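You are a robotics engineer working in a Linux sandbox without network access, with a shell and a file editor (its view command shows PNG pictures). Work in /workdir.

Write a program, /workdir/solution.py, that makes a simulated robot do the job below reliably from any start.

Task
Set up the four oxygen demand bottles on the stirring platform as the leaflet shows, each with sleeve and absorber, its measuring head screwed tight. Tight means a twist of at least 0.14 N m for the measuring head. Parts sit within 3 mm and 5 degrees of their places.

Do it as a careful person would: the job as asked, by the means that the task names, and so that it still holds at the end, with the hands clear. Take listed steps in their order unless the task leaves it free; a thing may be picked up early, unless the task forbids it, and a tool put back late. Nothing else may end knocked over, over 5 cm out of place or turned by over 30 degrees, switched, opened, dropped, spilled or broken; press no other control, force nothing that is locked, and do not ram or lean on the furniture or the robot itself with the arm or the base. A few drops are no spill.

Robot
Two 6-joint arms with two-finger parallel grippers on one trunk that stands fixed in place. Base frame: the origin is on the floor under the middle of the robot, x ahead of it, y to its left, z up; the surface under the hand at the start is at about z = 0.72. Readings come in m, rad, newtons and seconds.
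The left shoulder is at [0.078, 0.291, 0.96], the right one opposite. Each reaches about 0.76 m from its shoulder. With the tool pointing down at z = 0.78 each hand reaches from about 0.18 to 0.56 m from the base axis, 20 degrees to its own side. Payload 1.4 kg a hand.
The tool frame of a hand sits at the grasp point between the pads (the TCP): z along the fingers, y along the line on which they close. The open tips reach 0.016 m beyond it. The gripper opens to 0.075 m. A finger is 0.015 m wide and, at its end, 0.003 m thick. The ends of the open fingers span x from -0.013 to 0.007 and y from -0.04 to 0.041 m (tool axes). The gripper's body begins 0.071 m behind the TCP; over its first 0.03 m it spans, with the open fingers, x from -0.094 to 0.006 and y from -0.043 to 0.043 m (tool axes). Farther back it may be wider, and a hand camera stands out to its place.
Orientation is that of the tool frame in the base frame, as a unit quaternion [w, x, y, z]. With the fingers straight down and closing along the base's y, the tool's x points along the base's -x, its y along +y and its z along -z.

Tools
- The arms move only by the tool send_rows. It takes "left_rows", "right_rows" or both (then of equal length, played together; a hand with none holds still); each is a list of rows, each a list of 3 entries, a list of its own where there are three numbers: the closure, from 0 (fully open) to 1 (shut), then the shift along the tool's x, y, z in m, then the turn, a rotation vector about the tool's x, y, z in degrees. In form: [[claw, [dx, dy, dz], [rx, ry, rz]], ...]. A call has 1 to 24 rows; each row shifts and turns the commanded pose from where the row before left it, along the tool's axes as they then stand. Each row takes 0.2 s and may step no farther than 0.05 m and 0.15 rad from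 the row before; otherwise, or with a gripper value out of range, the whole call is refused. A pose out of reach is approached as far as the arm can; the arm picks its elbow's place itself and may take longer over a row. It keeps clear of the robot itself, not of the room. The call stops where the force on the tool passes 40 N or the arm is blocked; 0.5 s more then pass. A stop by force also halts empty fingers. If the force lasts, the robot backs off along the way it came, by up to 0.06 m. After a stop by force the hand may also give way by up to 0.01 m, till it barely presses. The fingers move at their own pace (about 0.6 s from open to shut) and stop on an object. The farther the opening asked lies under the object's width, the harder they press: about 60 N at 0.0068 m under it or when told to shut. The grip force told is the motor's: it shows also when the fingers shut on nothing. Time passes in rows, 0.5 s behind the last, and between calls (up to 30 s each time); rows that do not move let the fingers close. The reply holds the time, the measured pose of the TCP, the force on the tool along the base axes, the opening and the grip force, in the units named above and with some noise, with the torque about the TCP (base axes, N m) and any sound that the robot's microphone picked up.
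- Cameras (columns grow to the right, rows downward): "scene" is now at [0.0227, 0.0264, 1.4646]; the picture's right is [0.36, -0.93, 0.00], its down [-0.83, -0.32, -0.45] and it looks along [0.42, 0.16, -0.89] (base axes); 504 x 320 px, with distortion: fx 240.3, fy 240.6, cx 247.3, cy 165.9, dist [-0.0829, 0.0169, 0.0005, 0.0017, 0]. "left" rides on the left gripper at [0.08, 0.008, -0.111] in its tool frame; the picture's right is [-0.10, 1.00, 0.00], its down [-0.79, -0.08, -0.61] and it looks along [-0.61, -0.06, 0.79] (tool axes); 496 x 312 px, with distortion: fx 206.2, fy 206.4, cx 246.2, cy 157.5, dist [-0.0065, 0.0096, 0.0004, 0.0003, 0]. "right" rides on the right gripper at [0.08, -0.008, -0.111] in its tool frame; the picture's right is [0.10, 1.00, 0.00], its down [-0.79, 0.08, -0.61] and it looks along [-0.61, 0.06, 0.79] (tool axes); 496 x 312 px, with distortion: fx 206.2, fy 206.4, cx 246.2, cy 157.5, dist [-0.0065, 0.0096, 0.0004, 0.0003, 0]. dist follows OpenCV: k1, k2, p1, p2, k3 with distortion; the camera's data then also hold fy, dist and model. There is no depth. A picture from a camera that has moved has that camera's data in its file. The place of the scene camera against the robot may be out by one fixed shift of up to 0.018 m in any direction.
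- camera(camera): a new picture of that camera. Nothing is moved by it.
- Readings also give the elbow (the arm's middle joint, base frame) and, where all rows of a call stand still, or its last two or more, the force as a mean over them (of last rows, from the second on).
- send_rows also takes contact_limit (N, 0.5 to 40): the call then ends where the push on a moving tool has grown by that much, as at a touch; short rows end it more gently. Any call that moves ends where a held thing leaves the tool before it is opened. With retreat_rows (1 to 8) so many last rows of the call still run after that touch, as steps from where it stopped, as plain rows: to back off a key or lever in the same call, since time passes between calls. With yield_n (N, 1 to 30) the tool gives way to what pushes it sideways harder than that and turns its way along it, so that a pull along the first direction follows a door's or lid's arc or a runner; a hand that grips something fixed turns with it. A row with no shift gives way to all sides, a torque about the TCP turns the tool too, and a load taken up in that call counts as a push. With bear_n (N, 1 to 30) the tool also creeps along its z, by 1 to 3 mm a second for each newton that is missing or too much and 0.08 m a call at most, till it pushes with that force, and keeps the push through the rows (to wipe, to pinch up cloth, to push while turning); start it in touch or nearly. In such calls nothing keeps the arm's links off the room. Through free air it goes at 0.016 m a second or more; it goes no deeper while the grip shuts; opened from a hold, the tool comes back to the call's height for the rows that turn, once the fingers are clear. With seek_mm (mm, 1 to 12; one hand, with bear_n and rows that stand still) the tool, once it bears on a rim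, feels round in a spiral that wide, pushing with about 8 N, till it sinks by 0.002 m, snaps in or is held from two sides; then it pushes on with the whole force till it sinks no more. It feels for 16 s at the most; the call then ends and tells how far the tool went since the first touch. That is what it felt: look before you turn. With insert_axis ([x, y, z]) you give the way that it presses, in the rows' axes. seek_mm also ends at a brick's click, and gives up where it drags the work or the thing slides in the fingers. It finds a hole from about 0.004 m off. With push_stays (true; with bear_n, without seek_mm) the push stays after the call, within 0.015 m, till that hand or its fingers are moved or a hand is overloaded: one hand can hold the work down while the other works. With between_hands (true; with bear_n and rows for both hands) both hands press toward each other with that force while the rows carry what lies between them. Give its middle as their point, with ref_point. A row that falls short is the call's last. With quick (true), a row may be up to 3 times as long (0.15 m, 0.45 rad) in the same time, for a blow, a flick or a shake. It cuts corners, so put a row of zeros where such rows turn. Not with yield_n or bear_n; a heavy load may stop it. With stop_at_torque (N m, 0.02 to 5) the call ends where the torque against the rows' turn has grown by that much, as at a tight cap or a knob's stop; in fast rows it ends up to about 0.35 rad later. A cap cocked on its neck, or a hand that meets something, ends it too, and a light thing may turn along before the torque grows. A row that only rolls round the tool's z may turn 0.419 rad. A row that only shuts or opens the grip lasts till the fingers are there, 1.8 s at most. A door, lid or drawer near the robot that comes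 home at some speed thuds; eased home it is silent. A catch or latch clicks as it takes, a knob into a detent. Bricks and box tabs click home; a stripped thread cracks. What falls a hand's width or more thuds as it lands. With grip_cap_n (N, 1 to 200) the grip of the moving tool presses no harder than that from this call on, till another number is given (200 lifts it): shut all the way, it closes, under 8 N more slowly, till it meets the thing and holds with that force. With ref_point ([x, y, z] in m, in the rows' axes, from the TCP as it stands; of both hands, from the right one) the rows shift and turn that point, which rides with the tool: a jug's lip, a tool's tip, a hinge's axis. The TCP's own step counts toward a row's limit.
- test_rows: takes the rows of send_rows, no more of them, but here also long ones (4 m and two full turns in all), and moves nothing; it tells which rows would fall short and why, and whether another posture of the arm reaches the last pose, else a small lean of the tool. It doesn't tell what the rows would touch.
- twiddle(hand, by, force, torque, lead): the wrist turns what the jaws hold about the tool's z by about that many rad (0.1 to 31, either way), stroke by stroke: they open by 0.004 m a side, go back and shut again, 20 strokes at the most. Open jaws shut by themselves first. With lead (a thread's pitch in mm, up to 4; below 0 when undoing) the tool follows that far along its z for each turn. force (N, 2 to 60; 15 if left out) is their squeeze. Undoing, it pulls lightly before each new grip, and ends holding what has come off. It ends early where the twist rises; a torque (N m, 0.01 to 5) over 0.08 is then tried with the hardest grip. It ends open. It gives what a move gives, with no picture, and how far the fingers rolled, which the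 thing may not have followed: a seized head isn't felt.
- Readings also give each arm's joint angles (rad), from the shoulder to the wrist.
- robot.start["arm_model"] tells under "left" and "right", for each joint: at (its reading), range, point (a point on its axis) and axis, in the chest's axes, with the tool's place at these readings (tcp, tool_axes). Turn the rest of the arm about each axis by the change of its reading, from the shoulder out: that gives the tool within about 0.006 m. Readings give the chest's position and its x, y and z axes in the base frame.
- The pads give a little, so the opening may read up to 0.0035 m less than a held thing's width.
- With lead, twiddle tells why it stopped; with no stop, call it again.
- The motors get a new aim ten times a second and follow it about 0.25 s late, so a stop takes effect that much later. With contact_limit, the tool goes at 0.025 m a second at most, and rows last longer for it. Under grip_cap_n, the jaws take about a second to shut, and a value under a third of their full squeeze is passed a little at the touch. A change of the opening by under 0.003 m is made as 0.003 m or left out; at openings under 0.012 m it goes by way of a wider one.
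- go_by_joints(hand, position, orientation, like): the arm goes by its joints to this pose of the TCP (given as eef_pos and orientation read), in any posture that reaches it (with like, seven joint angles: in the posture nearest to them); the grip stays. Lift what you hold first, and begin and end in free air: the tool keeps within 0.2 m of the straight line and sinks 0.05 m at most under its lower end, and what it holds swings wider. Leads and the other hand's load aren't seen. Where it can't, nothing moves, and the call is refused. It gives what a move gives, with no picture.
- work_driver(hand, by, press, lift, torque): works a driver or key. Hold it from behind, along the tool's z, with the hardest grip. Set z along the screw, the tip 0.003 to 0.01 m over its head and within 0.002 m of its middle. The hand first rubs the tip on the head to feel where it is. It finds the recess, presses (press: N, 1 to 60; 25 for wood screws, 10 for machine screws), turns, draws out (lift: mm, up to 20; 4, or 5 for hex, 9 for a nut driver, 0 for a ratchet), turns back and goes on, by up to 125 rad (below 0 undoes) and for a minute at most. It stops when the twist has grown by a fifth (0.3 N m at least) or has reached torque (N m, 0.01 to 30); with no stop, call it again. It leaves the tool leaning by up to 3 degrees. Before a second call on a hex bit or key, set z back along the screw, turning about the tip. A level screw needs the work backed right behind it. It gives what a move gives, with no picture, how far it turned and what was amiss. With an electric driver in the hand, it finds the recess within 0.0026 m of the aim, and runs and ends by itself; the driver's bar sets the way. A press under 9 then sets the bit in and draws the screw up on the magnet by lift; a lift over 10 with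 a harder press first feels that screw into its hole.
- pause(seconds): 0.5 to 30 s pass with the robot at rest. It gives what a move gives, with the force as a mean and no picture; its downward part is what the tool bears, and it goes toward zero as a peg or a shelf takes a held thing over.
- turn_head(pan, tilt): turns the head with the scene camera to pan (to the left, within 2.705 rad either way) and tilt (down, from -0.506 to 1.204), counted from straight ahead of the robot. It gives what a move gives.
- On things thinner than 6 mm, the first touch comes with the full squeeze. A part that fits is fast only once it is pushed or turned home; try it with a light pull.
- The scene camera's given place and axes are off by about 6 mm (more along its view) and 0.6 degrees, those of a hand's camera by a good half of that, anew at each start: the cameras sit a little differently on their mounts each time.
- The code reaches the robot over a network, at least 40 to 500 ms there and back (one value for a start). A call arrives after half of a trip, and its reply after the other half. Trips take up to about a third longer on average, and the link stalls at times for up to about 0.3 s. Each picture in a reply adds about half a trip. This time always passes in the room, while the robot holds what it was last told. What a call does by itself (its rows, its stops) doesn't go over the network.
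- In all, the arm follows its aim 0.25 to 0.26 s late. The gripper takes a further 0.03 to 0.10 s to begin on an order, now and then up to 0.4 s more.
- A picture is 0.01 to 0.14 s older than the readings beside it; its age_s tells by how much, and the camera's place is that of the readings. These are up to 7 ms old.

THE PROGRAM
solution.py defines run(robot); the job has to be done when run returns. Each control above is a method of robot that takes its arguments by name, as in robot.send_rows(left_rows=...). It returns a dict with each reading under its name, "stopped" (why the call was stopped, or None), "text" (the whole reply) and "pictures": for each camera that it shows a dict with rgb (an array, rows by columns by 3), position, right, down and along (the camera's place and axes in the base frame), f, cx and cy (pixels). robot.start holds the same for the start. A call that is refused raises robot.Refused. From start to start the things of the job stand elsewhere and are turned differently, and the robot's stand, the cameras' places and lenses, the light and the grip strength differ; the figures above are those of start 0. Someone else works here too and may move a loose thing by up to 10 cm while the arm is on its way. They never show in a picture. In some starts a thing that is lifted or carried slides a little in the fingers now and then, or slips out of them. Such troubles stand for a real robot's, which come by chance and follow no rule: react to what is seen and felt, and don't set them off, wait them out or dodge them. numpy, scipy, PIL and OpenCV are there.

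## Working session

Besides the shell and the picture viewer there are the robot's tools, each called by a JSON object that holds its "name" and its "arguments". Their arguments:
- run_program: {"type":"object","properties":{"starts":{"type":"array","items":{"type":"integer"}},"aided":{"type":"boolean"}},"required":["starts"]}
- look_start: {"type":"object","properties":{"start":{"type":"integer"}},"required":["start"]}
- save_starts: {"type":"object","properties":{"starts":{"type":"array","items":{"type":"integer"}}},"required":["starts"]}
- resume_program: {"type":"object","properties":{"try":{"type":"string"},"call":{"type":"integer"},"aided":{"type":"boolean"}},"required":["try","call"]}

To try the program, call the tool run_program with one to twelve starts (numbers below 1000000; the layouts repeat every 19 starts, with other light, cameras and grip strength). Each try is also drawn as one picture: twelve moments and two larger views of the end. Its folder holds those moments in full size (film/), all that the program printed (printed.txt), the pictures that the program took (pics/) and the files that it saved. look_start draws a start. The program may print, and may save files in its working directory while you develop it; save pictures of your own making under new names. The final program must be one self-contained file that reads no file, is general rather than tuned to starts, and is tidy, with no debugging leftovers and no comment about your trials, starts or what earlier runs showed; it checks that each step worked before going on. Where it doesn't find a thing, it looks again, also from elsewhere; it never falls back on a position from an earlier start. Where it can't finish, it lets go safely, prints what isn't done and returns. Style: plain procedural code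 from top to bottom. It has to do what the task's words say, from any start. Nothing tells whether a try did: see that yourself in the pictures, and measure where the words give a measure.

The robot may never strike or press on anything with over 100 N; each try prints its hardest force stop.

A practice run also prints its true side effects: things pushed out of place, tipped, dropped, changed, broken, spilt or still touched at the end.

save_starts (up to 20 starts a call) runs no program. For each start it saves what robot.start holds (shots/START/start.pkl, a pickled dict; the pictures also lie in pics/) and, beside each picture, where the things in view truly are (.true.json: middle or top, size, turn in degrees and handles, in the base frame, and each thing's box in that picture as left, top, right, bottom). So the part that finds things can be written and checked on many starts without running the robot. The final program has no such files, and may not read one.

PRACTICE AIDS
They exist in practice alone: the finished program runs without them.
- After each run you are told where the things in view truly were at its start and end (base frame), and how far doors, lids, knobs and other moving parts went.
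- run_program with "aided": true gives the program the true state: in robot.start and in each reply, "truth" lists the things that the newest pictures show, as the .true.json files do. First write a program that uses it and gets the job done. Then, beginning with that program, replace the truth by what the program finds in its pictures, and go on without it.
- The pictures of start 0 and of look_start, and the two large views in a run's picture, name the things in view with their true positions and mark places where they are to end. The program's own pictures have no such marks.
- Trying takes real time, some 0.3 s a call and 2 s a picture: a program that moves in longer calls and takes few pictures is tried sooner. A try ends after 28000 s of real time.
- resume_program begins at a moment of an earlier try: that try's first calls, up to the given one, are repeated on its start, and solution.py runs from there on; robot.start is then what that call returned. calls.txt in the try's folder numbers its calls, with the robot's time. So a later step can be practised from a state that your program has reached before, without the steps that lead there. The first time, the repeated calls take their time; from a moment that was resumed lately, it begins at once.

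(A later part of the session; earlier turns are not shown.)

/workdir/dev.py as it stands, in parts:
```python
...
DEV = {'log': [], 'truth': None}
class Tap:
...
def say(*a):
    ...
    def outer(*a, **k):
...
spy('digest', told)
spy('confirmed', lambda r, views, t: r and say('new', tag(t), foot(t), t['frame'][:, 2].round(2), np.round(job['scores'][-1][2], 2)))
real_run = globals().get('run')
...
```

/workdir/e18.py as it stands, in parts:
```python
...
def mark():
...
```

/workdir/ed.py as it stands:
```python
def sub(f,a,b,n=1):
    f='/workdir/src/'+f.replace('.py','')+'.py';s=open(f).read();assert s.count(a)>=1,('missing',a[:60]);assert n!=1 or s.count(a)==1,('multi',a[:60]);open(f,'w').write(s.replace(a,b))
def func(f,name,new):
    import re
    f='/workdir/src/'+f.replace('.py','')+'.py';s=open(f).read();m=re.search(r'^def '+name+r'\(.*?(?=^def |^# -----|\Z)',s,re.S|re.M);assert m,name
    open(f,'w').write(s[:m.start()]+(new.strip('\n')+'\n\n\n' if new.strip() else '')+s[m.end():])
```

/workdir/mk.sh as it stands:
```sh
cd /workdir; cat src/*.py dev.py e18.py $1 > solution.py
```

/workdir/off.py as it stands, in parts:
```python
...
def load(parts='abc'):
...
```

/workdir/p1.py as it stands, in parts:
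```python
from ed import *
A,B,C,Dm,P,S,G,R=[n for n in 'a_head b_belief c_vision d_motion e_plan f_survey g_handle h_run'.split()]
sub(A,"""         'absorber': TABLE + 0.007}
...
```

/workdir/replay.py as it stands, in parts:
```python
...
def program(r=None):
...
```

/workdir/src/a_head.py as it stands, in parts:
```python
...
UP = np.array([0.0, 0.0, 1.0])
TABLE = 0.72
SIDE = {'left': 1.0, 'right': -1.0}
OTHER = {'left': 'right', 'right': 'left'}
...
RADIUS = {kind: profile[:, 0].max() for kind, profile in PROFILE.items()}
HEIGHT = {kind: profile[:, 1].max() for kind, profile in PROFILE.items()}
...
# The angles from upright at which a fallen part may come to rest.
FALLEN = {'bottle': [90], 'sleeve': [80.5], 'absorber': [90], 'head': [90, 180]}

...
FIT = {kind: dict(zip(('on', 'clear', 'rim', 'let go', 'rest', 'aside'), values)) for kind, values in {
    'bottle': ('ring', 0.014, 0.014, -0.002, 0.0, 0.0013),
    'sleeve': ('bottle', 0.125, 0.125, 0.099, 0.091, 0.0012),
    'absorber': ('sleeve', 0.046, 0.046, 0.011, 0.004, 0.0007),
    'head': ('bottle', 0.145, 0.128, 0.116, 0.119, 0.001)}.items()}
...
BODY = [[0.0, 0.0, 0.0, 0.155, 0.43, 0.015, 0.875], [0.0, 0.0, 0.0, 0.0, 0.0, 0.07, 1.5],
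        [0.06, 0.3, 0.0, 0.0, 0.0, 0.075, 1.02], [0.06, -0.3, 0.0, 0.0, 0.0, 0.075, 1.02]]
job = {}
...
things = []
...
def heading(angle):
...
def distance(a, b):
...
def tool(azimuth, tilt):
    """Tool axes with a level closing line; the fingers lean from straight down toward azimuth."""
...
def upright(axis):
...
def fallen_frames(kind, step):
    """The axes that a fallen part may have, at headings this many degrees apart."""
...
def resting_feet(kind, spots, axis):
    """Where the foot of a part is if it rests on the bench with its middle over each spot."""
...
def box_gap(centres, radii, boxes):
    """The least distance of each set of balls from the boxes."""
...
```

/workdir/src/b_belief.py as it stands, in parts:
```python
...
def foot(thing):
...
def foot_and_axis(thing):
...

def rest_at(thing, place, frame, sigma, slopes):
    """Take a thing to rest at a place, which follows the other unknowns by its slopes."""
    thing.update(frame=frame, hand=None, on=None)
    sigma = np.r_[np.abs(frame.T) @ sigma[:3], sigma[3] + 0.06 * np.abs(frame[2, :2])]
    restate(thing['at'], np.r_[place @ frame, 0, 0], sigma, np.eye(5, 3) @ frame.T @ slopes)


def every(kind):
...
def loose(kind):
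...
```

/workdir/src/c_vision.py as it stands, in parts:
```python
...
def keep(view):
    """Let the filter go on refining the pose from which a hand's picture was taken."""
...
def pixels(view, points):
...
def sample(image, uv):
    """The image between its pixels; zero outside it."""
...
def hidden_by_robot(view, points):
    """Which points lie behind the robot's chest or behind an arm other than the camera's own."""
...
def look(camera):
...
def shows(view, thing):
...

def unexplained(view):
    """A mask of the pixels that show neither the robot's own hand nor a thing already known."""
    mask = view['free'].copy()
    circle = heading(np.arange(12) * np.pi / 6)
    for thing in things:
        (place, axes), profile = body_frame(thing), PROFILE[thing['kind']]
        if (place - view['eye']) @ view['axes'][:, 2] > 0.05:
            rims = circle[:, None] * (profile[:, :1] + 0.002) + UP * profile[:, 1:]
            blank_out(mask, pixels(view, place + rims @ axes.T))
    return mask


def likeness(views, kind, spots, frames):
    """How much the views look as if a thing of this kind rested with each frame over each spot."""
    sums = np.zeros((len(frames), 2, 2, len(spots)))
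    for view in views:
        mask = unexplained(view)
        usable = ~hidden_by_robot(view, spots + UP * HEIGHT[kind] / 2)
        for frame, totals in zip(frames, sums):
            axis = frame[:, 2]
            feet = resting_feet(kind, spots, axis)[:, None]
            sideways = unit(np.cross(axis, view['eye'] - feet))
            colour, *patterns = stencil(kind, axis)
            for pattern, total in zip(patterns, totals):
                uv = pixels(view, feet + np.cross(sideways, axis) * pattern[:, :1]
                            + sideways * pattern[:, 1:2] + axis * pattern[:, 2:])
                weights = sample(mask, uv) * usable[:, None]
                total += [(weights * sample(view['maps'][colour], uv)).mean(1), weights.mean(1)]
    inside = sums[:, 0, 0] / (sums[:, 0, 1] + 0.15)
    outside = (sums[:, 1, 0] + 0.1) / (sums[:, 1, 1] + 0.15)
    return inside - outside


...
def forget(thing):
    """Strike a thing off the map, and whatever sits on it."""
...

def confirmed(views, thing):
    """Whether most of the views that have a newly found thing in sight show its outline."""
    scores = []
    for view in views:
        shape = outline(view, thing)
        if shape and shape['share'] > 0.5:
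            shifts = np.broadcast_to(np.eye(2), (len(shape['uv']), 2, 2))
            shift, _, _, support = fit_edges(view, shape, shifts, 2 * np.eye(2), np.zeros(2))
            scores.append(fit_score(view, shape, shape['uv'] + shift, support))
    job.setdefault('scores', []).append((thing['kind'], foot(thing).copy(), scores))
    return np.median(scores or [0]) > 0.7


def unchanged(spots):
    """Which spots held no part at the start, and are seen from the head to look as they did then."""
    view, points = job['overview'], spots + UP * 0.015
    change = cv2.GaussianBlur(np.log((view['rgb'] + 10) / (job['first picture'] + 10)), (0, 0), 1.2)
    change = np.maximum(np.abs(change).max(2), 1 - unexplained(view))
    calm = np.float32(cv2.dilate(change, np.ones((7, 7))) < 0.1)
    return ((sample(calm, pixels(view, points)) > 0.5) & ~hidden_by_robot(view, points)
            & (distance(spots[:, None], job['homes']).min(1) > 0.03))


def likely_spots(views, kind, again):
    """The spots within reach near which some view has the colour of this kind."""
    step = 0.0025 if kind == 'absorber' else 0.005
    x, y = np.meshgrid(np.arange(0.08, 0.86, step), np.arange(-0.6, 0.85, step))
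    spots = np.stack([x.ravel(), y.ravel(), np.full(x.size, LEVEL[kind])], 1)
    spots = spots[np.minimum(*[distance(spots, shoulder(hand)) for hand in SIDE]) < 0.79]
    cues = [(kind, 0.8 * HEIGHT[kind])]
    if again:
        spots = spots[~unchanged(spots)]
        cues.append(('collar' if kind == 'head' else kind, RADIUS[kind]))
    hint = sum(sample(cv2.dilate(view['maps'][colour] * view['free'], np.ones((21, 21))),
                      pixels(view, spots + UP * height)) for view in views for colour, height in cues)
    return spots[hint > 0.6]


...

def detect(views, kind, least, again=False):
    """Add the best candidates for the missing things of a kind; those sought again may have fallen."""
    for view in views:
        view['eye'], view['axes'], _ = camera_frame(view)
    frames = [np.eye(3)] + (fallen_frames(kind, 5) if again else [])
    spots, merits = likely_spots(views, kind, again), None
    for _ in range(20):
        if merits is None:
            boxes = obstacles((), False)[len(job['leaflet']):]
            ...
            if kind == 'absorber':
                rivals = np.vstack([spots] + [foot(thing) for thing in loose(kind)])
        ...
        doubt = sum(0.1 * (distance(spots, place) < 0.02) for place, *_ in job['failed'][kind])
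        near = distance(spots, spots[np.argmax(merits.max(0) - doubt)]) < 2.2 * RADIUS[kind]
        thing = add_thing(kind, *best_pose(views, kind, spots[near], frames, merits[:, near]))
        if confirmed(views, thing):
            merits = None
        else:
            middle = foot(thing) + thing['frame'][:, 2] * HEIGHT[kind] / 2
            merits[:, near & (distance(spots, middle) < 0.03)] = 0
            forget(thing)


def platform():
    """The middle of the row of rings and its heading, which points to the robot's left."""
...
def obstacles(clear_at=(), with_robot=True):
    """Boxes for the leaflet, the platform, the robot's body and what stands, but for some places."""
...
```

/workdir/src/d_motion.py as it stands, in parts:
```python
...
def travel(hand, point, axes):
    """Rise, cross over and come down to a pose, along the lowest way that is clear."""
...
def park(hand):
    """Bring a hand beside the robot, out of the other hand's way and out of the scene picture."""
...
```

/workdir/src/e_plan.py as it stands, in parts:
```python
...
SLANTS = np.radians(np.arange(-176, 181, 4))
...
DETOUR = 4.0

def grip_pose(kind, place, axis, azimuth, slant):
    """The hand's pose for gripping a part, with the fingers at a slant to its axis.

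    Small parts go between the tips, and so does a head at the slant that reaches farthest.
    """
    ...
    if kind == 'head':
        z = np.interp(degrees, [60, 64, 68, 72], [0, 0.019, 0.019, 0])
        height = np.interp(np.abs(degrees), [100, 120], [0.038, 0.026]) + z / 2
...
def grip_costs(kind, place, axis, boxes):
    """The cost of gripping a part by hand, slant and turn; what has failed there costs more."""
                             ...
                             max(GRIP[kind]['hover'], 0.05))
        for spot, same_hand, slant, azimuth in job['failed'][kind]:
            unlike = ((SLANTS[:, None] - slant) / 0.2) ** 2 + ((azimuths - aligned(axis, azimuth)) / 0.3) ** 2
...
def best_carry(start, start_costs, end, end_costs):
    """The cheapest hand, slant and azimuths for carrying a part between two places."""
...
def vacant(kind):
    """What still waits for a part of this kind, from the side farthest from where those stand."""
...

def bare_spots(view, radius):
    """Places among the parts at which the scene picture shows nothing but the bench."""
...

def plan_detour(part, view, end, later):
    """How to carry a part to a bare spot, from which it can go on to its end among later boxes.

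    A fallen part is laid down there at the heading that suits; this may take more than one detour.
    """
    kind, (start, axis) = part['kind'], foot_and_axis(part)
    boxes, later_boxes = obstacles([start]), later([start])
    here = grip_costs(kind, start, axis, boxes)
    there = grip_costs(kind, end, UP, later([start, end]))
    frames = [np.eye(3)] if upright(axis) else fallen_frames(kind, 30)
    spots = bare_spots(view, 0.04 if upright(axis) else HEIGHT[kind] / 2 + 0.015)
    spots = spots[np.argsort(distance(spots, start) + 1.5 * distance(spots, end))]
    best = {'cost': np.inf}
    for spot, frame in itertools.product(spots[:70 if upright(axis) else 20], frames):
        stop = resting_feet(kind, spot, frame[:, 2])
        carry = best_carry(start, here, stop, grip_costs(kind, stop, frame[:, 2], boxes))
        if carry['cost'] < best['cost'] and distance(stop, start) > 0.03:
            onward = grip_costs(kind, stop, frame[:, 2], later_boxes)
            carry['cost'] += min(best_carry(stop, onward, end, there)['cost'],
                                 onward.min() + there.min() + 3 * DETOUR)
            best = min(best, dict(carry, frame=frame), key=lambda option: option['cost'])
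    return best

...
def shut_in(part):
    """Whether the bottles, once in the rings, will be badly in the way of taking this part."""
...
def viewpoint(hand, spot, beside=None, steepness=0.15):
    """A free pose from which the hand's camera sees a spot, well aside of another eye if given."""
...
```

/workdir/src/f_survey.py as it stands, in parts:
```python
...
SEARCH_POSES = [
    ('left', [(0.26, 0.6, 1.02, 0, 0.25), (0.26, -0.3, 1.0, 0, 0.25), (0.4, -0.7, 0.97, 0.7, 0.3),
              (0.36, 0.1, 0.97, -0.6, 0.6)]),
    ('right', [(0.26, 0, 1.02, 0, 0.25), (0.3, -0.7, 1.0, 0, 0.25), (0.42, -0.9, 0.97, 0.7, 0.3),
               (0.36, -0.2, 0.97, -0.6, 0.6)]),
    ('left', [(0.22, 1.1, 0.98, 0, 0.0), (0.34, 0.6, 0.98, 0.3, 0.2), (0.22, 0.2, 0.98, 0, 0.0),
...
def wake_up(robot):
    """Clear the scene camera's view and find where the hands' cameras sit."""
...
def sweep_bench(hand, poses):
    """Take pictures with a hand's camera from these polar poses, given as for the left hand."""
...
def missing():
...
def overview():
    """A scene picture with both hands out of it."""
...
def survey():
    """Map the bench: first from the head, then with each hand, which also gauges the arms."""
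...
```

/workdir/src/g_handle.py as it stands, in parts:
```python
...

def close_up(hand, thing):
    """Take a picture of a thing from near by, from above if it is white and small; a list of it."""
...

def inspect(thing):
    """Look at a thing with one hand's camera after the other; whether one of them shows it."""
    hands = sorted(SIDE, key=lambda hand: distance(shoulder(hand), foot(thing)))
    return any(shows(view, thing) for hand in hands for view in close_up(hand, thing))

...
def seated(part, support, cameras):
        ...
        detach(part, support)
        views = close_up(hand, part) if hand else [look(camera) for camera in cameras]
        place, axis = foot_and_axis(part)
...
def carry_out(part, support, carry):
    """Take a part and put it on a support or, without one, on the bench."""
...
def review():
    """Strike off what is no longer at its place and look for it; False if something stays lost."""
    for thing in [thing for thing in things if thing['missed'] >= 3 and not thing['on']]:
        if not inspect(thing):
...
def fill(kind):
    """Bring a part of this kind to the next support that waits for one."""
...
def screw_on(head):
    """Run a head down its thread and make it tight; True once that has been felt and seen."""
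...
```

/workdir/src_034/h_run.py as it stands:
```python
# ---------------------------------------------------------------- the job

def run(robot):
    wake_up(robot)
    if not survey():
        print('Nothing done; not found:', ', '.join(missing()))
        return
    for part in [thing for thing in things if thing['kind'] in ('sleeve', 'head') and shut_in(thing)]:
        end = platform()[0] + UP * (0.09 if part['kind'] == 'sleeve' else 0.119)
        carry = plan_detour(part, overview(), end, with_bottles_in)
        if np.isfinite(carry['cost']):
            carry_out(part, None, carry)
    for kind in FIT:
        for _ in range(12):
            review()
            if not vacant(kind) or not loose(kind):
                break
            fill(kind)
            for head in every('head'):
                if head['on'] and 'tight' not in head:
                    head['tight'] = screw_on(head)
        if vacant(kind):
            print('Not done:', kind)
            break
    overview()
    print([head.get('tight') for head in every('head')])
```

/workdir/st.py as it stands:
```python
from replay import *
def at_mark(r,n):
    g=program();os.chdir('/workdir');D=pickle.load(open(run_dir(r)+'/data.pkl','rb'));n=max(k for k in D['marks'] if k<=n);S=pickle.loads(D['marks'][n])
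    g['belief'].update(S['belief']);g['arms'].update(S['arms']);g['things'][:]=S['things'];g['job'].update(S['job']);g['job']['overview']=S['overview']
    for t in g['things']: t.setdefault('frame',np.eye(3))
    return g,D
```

```bash
cd /workdir && cat > t40.py <<'E'
from replay import *
import time
def test(f):
    g=program();os.chdir('/workdir');S=pickle.load(open(f,'rb'))
    g['belief'].update(S['belief'],spare=[]);g['arms'].update(S['arms']);g['things'][:]=S['things'];g['job'].update(S['job'],homes=S['homes']);g['job']['first picture']=S['first']
    for t in g['things']: t.setdefault('frame',np.eye(3))
    for v in S['views']: v['maps']=g['colour_maps'](v)
    g['say']=lambda *a:None
    g['spy']('likely_spots',lambda r,*a:print('  spots',len(r)))
    g['spy']('likeness',lambda r,*a:print('  likeness up %.2f fallen %.2f'%(r[0].max(),r[1:].max())))
    g['spy']('confirmed',lambda r,v,t:print('  ',r,g['foot'](t).round(3),t['frame'][:,2].round(2),np.round(g['job']['scores'][-1][2],2)))
    print(f,S['kind'],len(S['views']),[(t['centre'],t['tilt'],t['yaw']) for t in S['truth'] or [] if S['kind'] in t['name'] and t['tilt']>5])
    t=time.time();g['detect'](S['views'],S['kind'],0.25,True);print('  time',round(time.time()-t,1))
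for f in sys.argv[1:] or sorted(glob.glob('fallen_*.pkl')): test(f)
E
python3 t40.py 2>&1 | cut -c1-170
```

```text
fallen_028_start2005_296.pkl sleeve 1 [([0.3, 0.348, 0.733], 81, 91.0)]
  spots 2190
  likeness up 0.42 fallen 0.49
   True [0.284 0.353 0.729] [ 0.93 -0.34  0.17] [0.85]
  time 0.3
fallen_030_start2008_1060.pkl head 1 [([0.453, -0.039, 0.747], 180, 12.0)]
  spots 10546
  likeness up 0.56 fallen 0.53
   False [0.205 0.32  0.72 ] [0. 0. 1.] [0.44]
   False [0.205 0.275 0.72 ] [0. 0. 1.] [0.42]
   False [ 0.469 -0.056  0.746] [-0.91  0.42 -0.  ] [0.5]
   False [ 0.105 -0.52   0.72 ] [0. 0. 1.] []
   False [ 0.453 -0.055  0.746] [ 0.82  0.57 -0.  ] [0.49]
   False [ 0.073 -0.52   0.746] [ 0.98  0.17 -0.  ] []
   False [ 0.073 -0.52   0.746] [ 0.98  0.17 -0.  ] []
   False [ 0.073 -0.52   0.746] [ 0.98  0.17 -0.  ] []
   False [ 0.073 -0.52   0.746] [ 0.98  0.17 -0.  ] []
   False [ 0.073 -0.52   0.746] [ 0.98  0.17 -0.  ] []
   False [ 0.073 -0.52   0.746] [ 0.98  0.17 -0.  ] []
   False [ 0.073 -0.52   0.746] [ 0.98  0.17 -0.  ] []
   False [ 0.073 -0.52   0.746] [ 0.98  0.17 -0.  ] []
   False [ 0.073 -0.52   0.746] [ 0.98  0.17 -0.  ] []
   False [ 0.073 -0.52   0.746] [ 0.98  0.17 -0.  ] []
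   False [ 0.073 -0.52   0.746] [ 0.98  0.17 -0.  ] []
   False [ 0.073 -0.52   0.746] [ 0.98  0.17 -0.  ] []
   False [ 0.073 -0.52   0.746] [ 0.98  0.17 -0.  ] []
   False [ 0.073 -0.52   0.746] [ 0.98  0.17 -0.  ] []
   False [ 0.073 -0.52   0.746] [ 0.98  0.17 -0.  ] []
  time 1.8
fallen_030_start2016_1240.pkl head 1 [([0.626, -0.18, 0.747], 180, 163.0)]
  spots 9498
  likeness up 0.47 fallen 0.63
   False [ 0.642 -0.183  0.746] [-1.   -0.09 -0.  ] [0.47]
   False [ 0.623 -0.195  0.746] [ 0.82  0.57 -0.  ] [0.4]
   False [ 0.155 -0.416  0.746] [ 0.94 -0.34 -0.  ] []
   False [ 0.154 -0.491  0.746] [ 0.42 -0.91 -0.  ] []
   False [ 0.155 -0.446  0.746] [ 0.94 -0.34 -0.  ] []
   False [ 0.152 -0.497  0.746] [ 0.5  -0.87 -0.  ] []
   False [ 0.155 -0.381  0.746] [ 0.94 -0.34 -0.  ] []
   False [ 0.66 -0.04  0.72] [0. 0. 1.] [0.58]
   False [ 0.156 -0.474  0.746] [ 0.91 -0.42 -0.  ] [0.24]
   True [0.76 0.16 0.72] [0. 0. 1.] [0.72]
  time 1.0
fallen_034_start2008_112.pkl bottle 9 [([0.394, 0.65, 0.748], 90, 135.0)]
  spots 7380
  likeness up 0.47 fallen 0.69
   True [0.351 0.606 0.747] [ 0.71  0.71 -0.  ] [1.12 1.   0.79]
  time 4.3
fallen_034_start2016_670.pkl absorber 9 []
  spots 35707
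  likeness up 0.56 fallen 0.54
   True [0.123 0.505 0.727] [0. 0. 1.] [0.95]
  time 25.4
fallen_034_start2019_510.pkl head 9 []
  spots 14613
  likeness up 0.76 fallen 0.57
   True [ 0.46 -0.09  0.72] [0. 0. 1.] [0.92 1.06 1.07 1.01 1.02 1.03 1.06 0.96]
  time 7.6
```

```bash
cd /workdir && cat > p3.py <<'E'
from ed import *
A,B,C,Dm,P,S,G,R='a_head b_belief c_vision d_motion e_plan f_survey g_handle h_run'.split()
sub(A,"FALLEN = {'bottle'","FALLEN = {'ring': [], 'bottle'")
sub(B,'''def rest_at(''','''def middle_of(thing):
    place, axis = foot_and_axis(thing)
    return place + axis * HEIGHT[thing['kind']] / 2


def rest_at(''')
sub(C,"def confirmed(views, thing):","def confirmed(views, thing, fewest):")
sub(C,"return np.median(scores or [0]) > 0.7","return len(scores) >= fewest and np.median(scores) > 0.7")
sub(C,"def detect(views, kind, least, again=False):","def detect(views, kind, least, again=False, fewest=1):")
sub(C,"""        near = distance(spots, spots[np.argmax(merits.max(0) - doubt)]) < 2.2 * RADIUS[kind]
""","""        apart = distance(spots, spots[np.argmax(merits.max(0) - doubt)])
        near = apart < 2.2 * RADIUS[kind]
""")
sub(C,"if confirmed(views, thing):","if confirmed(views, thing, fewest):")
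sub(C,"""            middle = foot(thing) + thing['frame'][:, 2] * HEIGHT[kind] / 2
            merits[:, near & (distance(spots, middle) < 0.03)] = 0
""","""            merits[:, near & (np.minimum(apart, distance(spots, middle_of(thing))) < 0.03)] = 0
""")
sub(C,"""        spots = spots[~unchanged(spots)]
""","""        spots = spots[~unchanged(spots) & (box_gap(spots[:, None], 0.0, BODY) > 0)]
""")
func(S,'search','''def close_up(hand, spot, steep=False):
    """A list of the picture, if any, that a hand can take of a spot from near by."""
    park(OTHER[hand])
    pose = steep and viewpoint(hand, spot, steepness=0.7) or viewpoint(hand, spot)
    return [look(hand)] if pose and travel(hand, *pose) else []


def doubtful():
    """What has been missed in several pictures; once mapped, the rings are taken to stay."""
    return [thing for thing in things if thing['missed'] >= 3 and not thing['on']
            and (thing['kind'] != 'ring' or 'homes' not in job)]


def find_again(views, kind):
    """Seek the lost parts of a kind, and settle how they lie from close-ups."""
    known = len(things)
    detect(views, kind, 0.25, again=True)
    spots = [middle_of(thing) for thing in things[known:]]
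    for thing in things[known:]:
        forget(thing)
    for hand, spot in itertools.product(SIDE, spots):
        views += [keep(view) for view in close_up(hand, spot, True) if view['trusted']]
    if spots:
        detect(views, kind, 0.25, again=True, fewest=2)


def search(views):
    """Find what is missing from the map, from more and more sides; False if something stays so."""
    for count, (hand, poses) in enumerate(SEARCH_POSES):
        views += sweep_bench(hand, poses)
        if not count:
            continue
        for thing in doubtful():
            forget(thing)
        for kind in missing():
            if 'homes' in job:
                find_again(views, kind)
            else:
                detect(views, kind, 0.25)
        if not missing():
            return True
    return False
''')
s=open('src/g_handle.py').read()
i=s.index('def close_up(');j=s.index('def inspect(')
open('src/g_handle.py','w').write(s[:i]+s[j:])
sub(G,"for view in close_up(hand, thing))","for view in close_up(hand, middle_of(thing), thing['kind'] == 'absorber'))")
sub(G,"close_up(hand, part) if hand else","close_up(hand, middle_of(part)) if hand else")
sub(G,"for thing in [thing for thing in things if thing['missed'] >= 3 and not thing['on']]:","for thing in doubtful():")
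open('src/h_run.py','w').write('''# ---------------------------------------------------------------- the job

def clear_the_way():
    """Move aside the parts that the bottles would shut in."""
    for part in [part for part in every('sleeve') + every('head') if shut_in(part)]:
        end = platform()[0] + UP * FIT[part['kind']]['rest']
        carry = plan_detour(part, overview(), end, with_bottles_in)
        if np.isfinite(carry['cost']):
            carry_out(part, None, carry)


def follow_leaflet():
    """Do the leaflet's steps in their order, and stop at one that can't be finished."""
    for kind in FIT:
        for _ in range(16):
            review()
            if not vacant(kind) or not loose(kind):
                break
            fill(kind)
            for head in every('head'):
                if head['on'] and 'tight' not in head:
                    head['tight'] = screw_on(head)
        if vacant(kind):
            return


def shortfalls():
    """What isn't done, by what was felt at each step and by a last look at the platform."""
    view = overview()
    notes = [f'{4 - len(every(kind))} of the {kind}s not found' for kind in missing()]
    for kind in FIT:
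        count = sum(not thing['on'] for thing in every(kind)) + 4 - len(every(kind))
        notes += [f'{count} of the {kind}s not in place'] * (count > 0)
    for head in [head for head in every('head') if head['on']]:
        if not head.get('tight'):
            notes.append(f'the head at {foot(head)[:2].round(2)} is not known to be tight')
        if not shows(view, head) and not inspect(head):
            notes.append(f'the head at {foot(head)[:2].round(2)} is no longer seen on its bottle')
    return notes


def run(robot):
    wake_up(robot)
    if survey():
        clear_the_way()
        follow_leaflet()
    notes = shortfalls()
    for hand in SIDE:
        park(hand)
    print('Not done: ' + '; '.join(notes) if notes else 'Done: four bottles set up, with their heads tight.')
''')
E
python3 p3.py; cat > e22.py <<'E'


def topple(part, lean, angle, rise=0.0):
    kind = part['kind']; start, axis = foot_and_axis(part)
    frame = tool(np.radians(angle), np.radians(180 - lean))
    here = grip_costs(kind, start, axis, obstacles([start]))
    spots = bare_spots(overview(), HEIGHT[kind] / 2 + 0.02)
    spots = spots[np.argsort(distance(spots, start))[:60]]
    best = min((dict(best_carry(start, here, stop, grip_costs(kind, stop, frame[:, 2], obstacles([start]))), frame=frame) for stop in resting_feet(kind, spots, frame[:, 2]) + UP * rise), key=lambda c: c['cost'], default={'cost': np.inf})
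    ok = np.isfinite(best['cost']) and carry_out(part, None, best)
    say('TOPPLED', ok, kind, lean, angle, best['cost'])
    return ok


def nearest(kind):
    return min([t for t in loose(kind) if upright(t['frame'][:, 2])], key=lambda t: np.hypot(*(foot(t)[:2] - [0.35, 0.0])))


def dev_main(robot):
    wake_up(robot)
    survey()
    rng = np.random.default_rng(int(abs(robot.start['left_eef_pos'][0]) * 1e4))
    DEV['most'] = 9
    for kind, lean, rise in (('head', 90, 0), ('head', 90, 0), ('sleeve', 80.5, 0.004), ('bottle', 90, 0), ('absorber', 90, 0.012)):
        part = nearest(kind)
        for _ in range(6):
            if topple(part, lean, rng.uniform(0, 360), rise) or not any(t is part for t in things) or not upright(part['frame'][:, 2]):
                break
    lying = [t for t in loose('head') if not upright(t['frame'][:, 2])]
    if lying:
        topple(lying[0], 180, 0)
    for t in [t for t in things if not upright(t['frame'][:, 2])]:
        forget(t)
    mark()
    print('marked', len(DEV['log']), end='; ')
    review()
    mark()
    print('found', len(DEV['log']), missing(), end='; ')
E
sed -i 's/lambda r, views, t: r and say/lambda r, views, t, *a: r and say/' dev.py; sed -i 's/lambda r,v,t:print/lambda r,v,t,*a:print/' t40.py; sh mk.sh e22.py; timeout 280 python3 sim.py 3 2>&1 | tail -4; grep "TOPPLED\|CARRY" /tmp/sim3/dev.txt | cut -c1-120
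```

```text
== 3
recover h6 62; recover h4 90; recover s13 122; recover a15 163; marked 168; search ['head', 'sleeve', 'absorber'] 169; found 218 []; calls 218 cpu 93
0 0 0 0 {'thing': (-0.001, 117), 'body': (0.012, 73), 'table': (0.004, 73), 'arm': (0.061, 91)} 335
#35 CARRY h6 [ 0.5346 -0.2077  0.7199] None left [ 64. -47. -42.] 3.9
#62 TOPPLED False head 90 2.1602478828356997 3.941526776963876
#67 CARRY h4 [ 0.2778 -0.2766  0.72  ] None left [ 68. -77. -20.] 4.8
#90 TOPPLED False head 90 338.08984974081983 4.814408426108373
#95 CARRY s13 [0.3606 0.014  0.7199] None right [60. 38. 12.] 5.0
#122 TOPPLED False sleeve 80.5 352.24968459170054 5.019700644112272
#127 TOPPLED False bottle 90 357.97270439334 inf
#128 TOPPLED False bottle 90 336.3722119606938 inf
#129 TOPPLED False bottle 90 85.12162875411506 inf
#130 TOPPLED False bottle 90 233.7900284177976 inf
#131 TOPPLED False bottle 90 352.83950523395134 inf
#132 TOPPLED False bottle 90 144.20879417834726 inf
#133 TOPPLED False absorber 90 59.22886280936488 inf
#134 CARRY a15 [ 0.3961 -0.06    0.7269] None right [-40. 140.  11.] 4.7
#163 TOPPLED False absorber 90 190.2810624171537 4.657727167800538
#168 TOPPLED False head 180 0 inf
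```

```bash
cd /workdir && cat > t41.py <<'E'
from st import *
g,D=at_mark('034_start2021',300)
globals().update(g)
print(platform(), [ (t['kind'][0],bool(t['on'])) for t in things if t['kind']!='ring'][:16])
ring=sorted(every('ring'),key=lambda t:foot(t)[1])[1]
boxes=[b for b in obstacles() if b[3]>0 or b[6]>0.83]
for spot in (np.array([0.35,-0.2,0.72]),np.array([0.5,-0.25,0.72])):
  for kind in FIT:
    end=foot(ring)+UP*{'bottle':0,'sleeve':0.099,'absorber':0.102,'head':0.116}[kind]
    there=grip_costs(kind,end,UP,obstacles([end]))
    out=[]
    for fr in fallen_frames(kind,45):
        st=resting_feet(kind,spot,fr[:,2]);here=grip_costs(kind,st,fr[:,2],boxes)
        c=best_carry(st,here,end,there)
        out.append('%.1f/%.1f(%s%d)'%(here.min(),c['cost'],c['hand'][0],np.degrees(c['slant'])))
    print(kind,' '.join(out))
    print('   there by slant',{int(round(np.degrees(s))):round(float(c),1) for s,c in list(zip(SLANTS,there.min((0,2))))[::2] if np.isfinite(c) and abs(s-0.4)>0.7})
E
python3 t41.py
```

```text
(array([0.4759, 0.1712, 0.7481]), np.float64(1.5695380363488685)) [('h', False), ('h', False), ('h', False), ('h', False), ('s', True), ('s', False), ('s', True), ('s', True), ('b', True), ('b', True), ('b', True), ('b', True), ('a', False), ('a', False), ('a', False), ('a', False)]
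bottle 0.6/2.5(r72) 0.6/2.5(r72) 0.5/2.4(r68) 0.5/2.6(r68) 0.7/inf(l-176) 0.7/inf(l-176) 0.5/2.6(r64) 0.5/2.4(r68)
   there by slant {64: 1.3, 72: 1.3, 80: 2.0, 88: 3.1}
sleeve 1.1/1.5(r59) 1.1/1.5(r59) 1.0/1.4(r52) 1.1/1.6(r56) 1.1/7.0(l-40) 1.1/inf(l-176) 1.0/1.5(r52) 1.0/1.4(r52)
   there by slant {-40: 4.3, -32: 2.7, -24: 2.1, 64: 0.3, 72: 0.4, 80: 0.5, 88: 0.8}
absorber 1.5/3.0(r88) 1.5/3.0(r88) 1.4/3.0(r88) 1.9/3.2(r84) 1.9/inf(l-176) 1.9/inf(l-176) 1.4/3.1(r84) 1.4/3.0(r88)
   there by slant {-40: 2.6, -32: 2.2, -24: 2.0, 64: 0.2, 72: 0.3, 80: 0.4, 88: 0.6}
head 0.4/0.7(r68) 0.4/0.7(r68) 0.4/0.6(r68) 0.6/1.5(r59) 0.8/4.8(l-36) 0.8/inf(l-176) 0.4/0.7(r64) 0.4/0.6(r68) 0.5/inf(l-176)
   there by slant {-40: 2.8, -32: 2.1, -24: 2.0, 64: 0.2, 72: 0.4, 80: 0.5, 88: 0.8}
bottle 0.5/3.9(r84) 0.5/3.4(r84) 0.6/2.5(r68) 0.5/4.3(r59) 0.5/inf(l-176) 0.5/inf(l-176) 0.6/2.5(r68) 0.5/3.0(r80)
   there by slant {64: 1.3, 72: 1.3, 80: 2.0, 88: 3.1}
sleeve 1.0/2.3(r84) 1.0/2.3(r84) 1.0/1.4(r52) 1.1/3.1(r52) 1.1/inf(l-176) 1.1/inf(l-176) 1.1/1.4(r52) 1.0/2.1(r68)
   there by slant {-40: 4.3, -32: 2.7, -24: 2.1, 64: 0.3, 72: 0.4, 80: 0.5, 88: 0.8}
absorber 1.4/3.0(r88) 1.4/3.0(r88) 1.4/3.0(r88) 2.0/4.8(r64) 2.1/inf(l-176) 2.0/inf(l-176) 1.9/3.0(r88) 1.4/3.0(r88)
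   there by slant {-40: 2.6, -32: 2.2, -24: 2.0, 64: 0.2, 72: 0.3, 80: 0.4, 88: 0.6}
head 0.6/1.7(r88) 0.6/1.7(r84) 0.4/0.6(r68) 0.6/2.0(r64) 0.6/inf(l-176) 0.6/inf(l-176) 0.4/0.6(r64) 0.6/1.6(r76) 0.5/inf(l-176)
   there by slant {-40: 2.8, -32: 2.1, -24: 2.0, 64: 0.2, 72: 0.4, 80: 0.5, 88: 0.8}
```

```bash
cd /workdir && cat > p4.py <<'E'
from ed import *
A,B,C,Dm,P,S,G,R='a_head b_belief c_vision d_motion e_plan f_survey g_handle h_run'.split()
sub(C,'''def unexplained(view):
    """A mask of the pixels that show neither the robot's own hand nor a thing already known."""''','''def unexplained(view, known):
    """A mask of the pixels that show neither the robot's own hand nor one of the known things."""''')
sub(C,"""    for thing in things:
        (place, axes), profile""","""    for thing in known:
        (place, axes), profile""")
sub(C,"mask = unexplained(view)\n","mask = unexplained(view, things)\n")
sub(C,"1 - unexplained(view))","1 - unexplained(view, things))")
s=open('src/e_plan.py').read()
i=s.index('def bare_spots(');j=s.index('def plan_detour(')
open('src/e_plan.py','w').write(s[:i]+'''def bare_spots(view, part, axis):
    """Spots among the parts' first places that are seen to have room for a part with this axis."""
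    x, y = np.meshgrid(np.arange(0.22, 0.75, 0.035), np.arange(-0.3, 0.6, 0.035))
    spots = np.stack([x.ravel(), y.ravel(), np.full(x.size, TABLE)], 1)
    bench = cv2.convexHull(np.float32(job['homes'][:, :2]))
    spots = spots[[cv2.pointPolygonTest(bench, tuple(spot[:2]), True) > -0.03 for spot in spots]]
    along = np.outer([-1, 1], axis * [1, 1, 0]) * max(HEIGHT[part['kind']] / 2 - 0.025, 0)
    spots = spots[box_gap(spots[:, None] + along, 0.05, obstacles([foot(part)])) > 0]
    patch = np.vstack([end + heading(np.arange(16) * np.pi / 8) * radius
                       for end in along for radius in (0.01, 0.02, 0.03, 0.04)])
    light = np.log(cv2.GaussianBlur(view['rgb'].mean(2), (0, 0), 1) + 4)
    rough = np.abs(light - cv2.GaussianBlur(light, (0, 0), 2.5))
    rough *= cv2.erode(unexplained(view, [part]), np.ones((11, 11)))
    roughness = sample(rough, pixels(view, spots[:, None] + patch)).max(1)
    plain = roughness < max(np.percentile(roughness, 25) * 1.5, 0.02)
    return spots[plain & ~hidden_by_robot(view, spots[:, None] + patch).any(1)]


'''+s[j:])
func(P,'plan_detour','''def plan_detour(part, view, end, later):
    """How to carry a part to a bare spot, from which it can go on to its end among later boxes.

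    A fallen part is laid down there at the heading that suits; this may take more than one detour.
    """
    kind, (start, axis) = part['kind'], foot_and_axis(part)
    boxes, later_boxes = obstacles([start]), later([start])
    here = grip_costs(kind, start, axis, boxes)
    there = grip_costs(kind, end, UP, later([start, end]))
    best = {'cost': np.inf}
    for frame in [np.eye(3)] if upright(axis) else fallen_frames(kind, 30):
        stops = resting_feet(kind, bare_spots(view, part, frame[:, 2]), frame[:, 2])
        stops = stops[np.argsort(distance(stops, start) + 1.5 * distance(stops, end))]
        for stop in stops[distance(stops, start) > 0.03][:70 if upright(axis) else 25]:
            carry = best_carry(start, here, stop, grip_costs(kind, stop, frame[:, 2], boxes))
            if carry['cost'] < best['cost']:
                onward = grip_costs(kind, stop, frame[:, 2], later_boxes)
                carry['cost'] += min(best_carry(stop, onward, end, there)['cost'],
                                     onward.min() + there.min() + 3 * DETOUR)
                best = min(best, dict(carry, frame=frame), key=lambda option: option['cost'])
    return best
''')
sub(P,'''        for spot, same_hand, slant''','''        cost += by_the_tips(SLANTS[:, None]) * (kind == 'head')
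        for spot, same_hand, slant''')
sub(P,"z = np.interp(degrees, [60, 64, 68, 72], [0, 0.019, 0.019, 0])","z = 0.019 * by_the_tips(slant)")
sub(P,'''def grip_pose(''','''def by_the_tips(slant):
    """Whether a slant is among those that reach farthest along the bench."""
    return np.abs(slant - np.radians(66)) < 0.05


def grip_pose(''')
sub(P,"so does a head at the slant that reaches farthest.","so does a head at the slants that reach farthest.")
E
python3 p4.py; python3 - <<'E'
s=open('/workdir/e22.py').read()
s=s.replace("bare_spots(overview(), HEIGHT[kind] / 2 + 0.02)","bare_spots(overview(), part, frame[:, 2])")
open('/workdir/e22.py','w').write(s)
E
sh mk.sh e22.py; timeout 280 python3 sim.py 3 2>&1 | tail -3; grep "TOPPLED\|CARRY" /tmp/sim3/dev.txt | cut -c1-120 | grep -c "inf"; grep "CARRY" /tmp/sim3/dev.txt | cut -c1-120
```

```text
== 3
recover h6 62; recover h4 90; recover s13 122; recover b9 151; recover a15 178; recover h4 189; marked 189; search ['head', 'sleeve', 'bottle', 'absorber'] 192; found 251 []; calls 251 cpu 106
0 0 0 0 {'thing': (-0.002, 147), 'body': (0.012, 73), 'table': (0.004, 73), 'arm': (0.048, 173)} 414
1
#35 CARRY h6 [ 0.5346 -0.2077  0.7199] None left [ 64. -47. -42.] 5.9
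#67 CARRY h4 [ 0.2778 -0.2766  0.72  ] None left [ 68. -77. -20.] 6.8
#95 CARRY s13 [0.3606 0.014  0.7199] None right [60. 38. 12.] 5.0
#128 CARRY b9 [0.6544 0.1232 0.7199] None left [ 76. -73. -60.] 6.2
#156 CARRY a15 [ 0.3973 -0.0607  0.7268] None right [56. 83. -3.] 2.5
#184 CARRY h4 [0.3337 0.1998 0.7459] None left [136. -20.  84.] 5.8
```

{"name": "run_program", "arguments": {"starts": [2021,2012], "aided": true}}

```text
start 2021: the program ran to its end; ended at 823 s after 341 calls; force stops 0; side effects: none; picture: runs/037_start2021/film.png
truly, at the start (base frame, m): stirring platform middle [0.478, 0.165, 0.741], turned -90.0 degrees; oxygen demand bottle middle [0.517, 0.519, 0.782], turned 162.0 degrees; rubber sleeve middle [0.389, 0.467, 0.743], turned 131.0 degrees; absorber capsule middle [0.257, 0.128, 0.752], turned -83.0 degrees; oxygen demand bottle middle [0.525, 0.692, 0.782], turned -132.0 degrees; rubber sleeve middle [0.58, 0.196, 0.743], turned -173.0 degrees; absorber capsule middle [0.262, 0.087, 0.752], turned -83.0 degrees; oxygen demand bottle middle [0.269, 0.493, 0.782], turned 21.0 degrees; rubber sleeve middle [0.379, 0.079, 0.743], turned 120.0 degrees; absorber capsule middle [0.267, 0.045, 0.752], turned -83.0 degrees; oxygen demand bottle middle [0.642, 0.457, 0.782], turned -34.0 degrees; rubber sleeve middle [0.366, -0.087, 0.743], turned 109.0 degrees; absorber capsule middle [0.272, 0.003, 0.752], turned -83.0 degrees; measuring head middle [0.577, -0.148, 0.747], turned 73.0 degrees; measuring head middle [0.481, -0.104, 0.747], turned 151.0 degrees; measuring head middle [0.46, -0.205, 0.747], turned 46.0 degrees
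truly, at the end (base frame, m): stirring platform middle [0.478, 0.165, 0.741], turned -90.0 degrees; oxygen demand bottle middle [0.517, 0.519, 0.782], turned 162.0 degrees; rubber sleeve middle [0.389, 0.467, 0.743], turned 131.0 degrees; oxygen demand bottle middle [0.525, 0.692, 0.782], turned -132.0 degrees; rubber sleeve middle [0.58, 0.196, 0.743], turned -173.0 degrees; oxygen demand bottle middle [0.255, 0.471, 0.747], turned -149.0 degrees; oxygen demand bottle middle [0.642, 0.457, 0.782], turned -34.0 degrees; measuring head middle [0.577, -0.148, 0.747], turned 73.0 degrees; measuring head middle [0.51, 0.435, 0.746], turned -8.0 degrees; measuring head middle [0.398, 0.582, 0.745], turned -111.0 degrees; sleeve holder middle [0.318, 0.3, 0.731], turned -90.0 degrees; absorber holder middle [0.265, 0.066, 0.731], turned -83.0 degrees
marked 265; search ['head', 'sleeve', 'bottle', 'absorber'] 266; found 341 []; calls 341 cpu 307

start 2012: the program ran to its end; ended at 773 s after 324 calls; force stops 0; side effects: none; picture: runs/037_start2012/film.png
truly, at the start (base frame, m): stirring platform middle [0.426, 0.115, 0.741], turned -90.0 degrees; oxygen demand bottle middle [0.359, 0.423, 0.782], turned 116.0 degrees; rubber sleeve middle [0.347, 0.338, 0.743], turned -25.0 degrees; absorber capsule middle [0.267, 0.109, 0.752], turned -87.0 degrees; oxygen demand bottle middle [0.24, 0.451, 0.782], turned 58.0 degrees; rubber sleeve middle [0.206, 0.07, 0.743], turned -18.0 degrees; absorber capsule middle [0.269, 0.067, 0.752], turned -87.0 degrees; oxygen demand bottle middle [0.436, 0.62, 0.782], turned 88.0 degrees; rubber sleeve middle [0.334, -0.165, 0.743], turned -49.0 degrees; absorber capsule middle [0.271, 0.025,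 0.752], turned -87.0 degrees; oxygen demand bottle middle [0.5, 0.403, 0.782], turned -61.0 degrees; rubber sleeve middle [0.334, 0.168, 0.743], turned -82.0 degrees; absorber capsule middle [0.273, -0.017, 0.752], turned -87.0 degrees; measuring head middle [0.522, -0.123, 0.747], turned -62.0 degrees; measuring head middle [0.411, -0.143, 0.747], turned 154.0 degrees; measuring head middle [0.381, -0.274, 0.747], turned 8.0 degrees
truly, at the end (base frame, m): stirring platform middle [0.426, 0.115, 0.741], turned -90.0 degrees; oxygen demand bottle middle [0.489, 0.539, 0.748], turned 159.0 degrees; rubber sleeve middle [0.347, 0.338, 0.743], turned -25.0 degrees; absorber capsule middle [0.267, 0.111, 0.752], turned -82.0 degrees; oxygen demand bottle middle [0.24, 0.451, 0.782], turned 58.0 degrees; rubber sleeve middle [0.206, 0.07, 0.743], turned -18.0 degrees; absorber capsule middle [0.268, 0.068, 0.752], turned -98.0 degrees; oxygen demand bottle middle [0.436, 0.62, 0.782], turned 88.0 degrees; rubber sleeve middle [0.334, -0.165, 0.743], turned -49.0 degrees; absorber capsule middle [0.27, 0.026, 0.752], turned -88.0 degrees; oxygen demand bottle middle [0.5, 0.403, 0.782], turned -61.0 degrees; rubber sleeve middle [0.334, 0.168, 0.743], turned -82.0 degrees; absorber capsule middle [0.496, -0.194, 0.726], turned -11.0 degrees; measuring head middle [0.523, -0.122, 0.747], turned -62.0 degrees; measuring head middle [0.39, -0.125, 0.746], turned 49.0 degrees; measuring head middle [0.381, -0.274, 0.747], turned 8.0 degrees
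recover s8 131; marked 240; search ['head', 'sleeve', 'bottle', 'absorber'] 241; found 324 ['bottle']; calls 324 cpu 540
```

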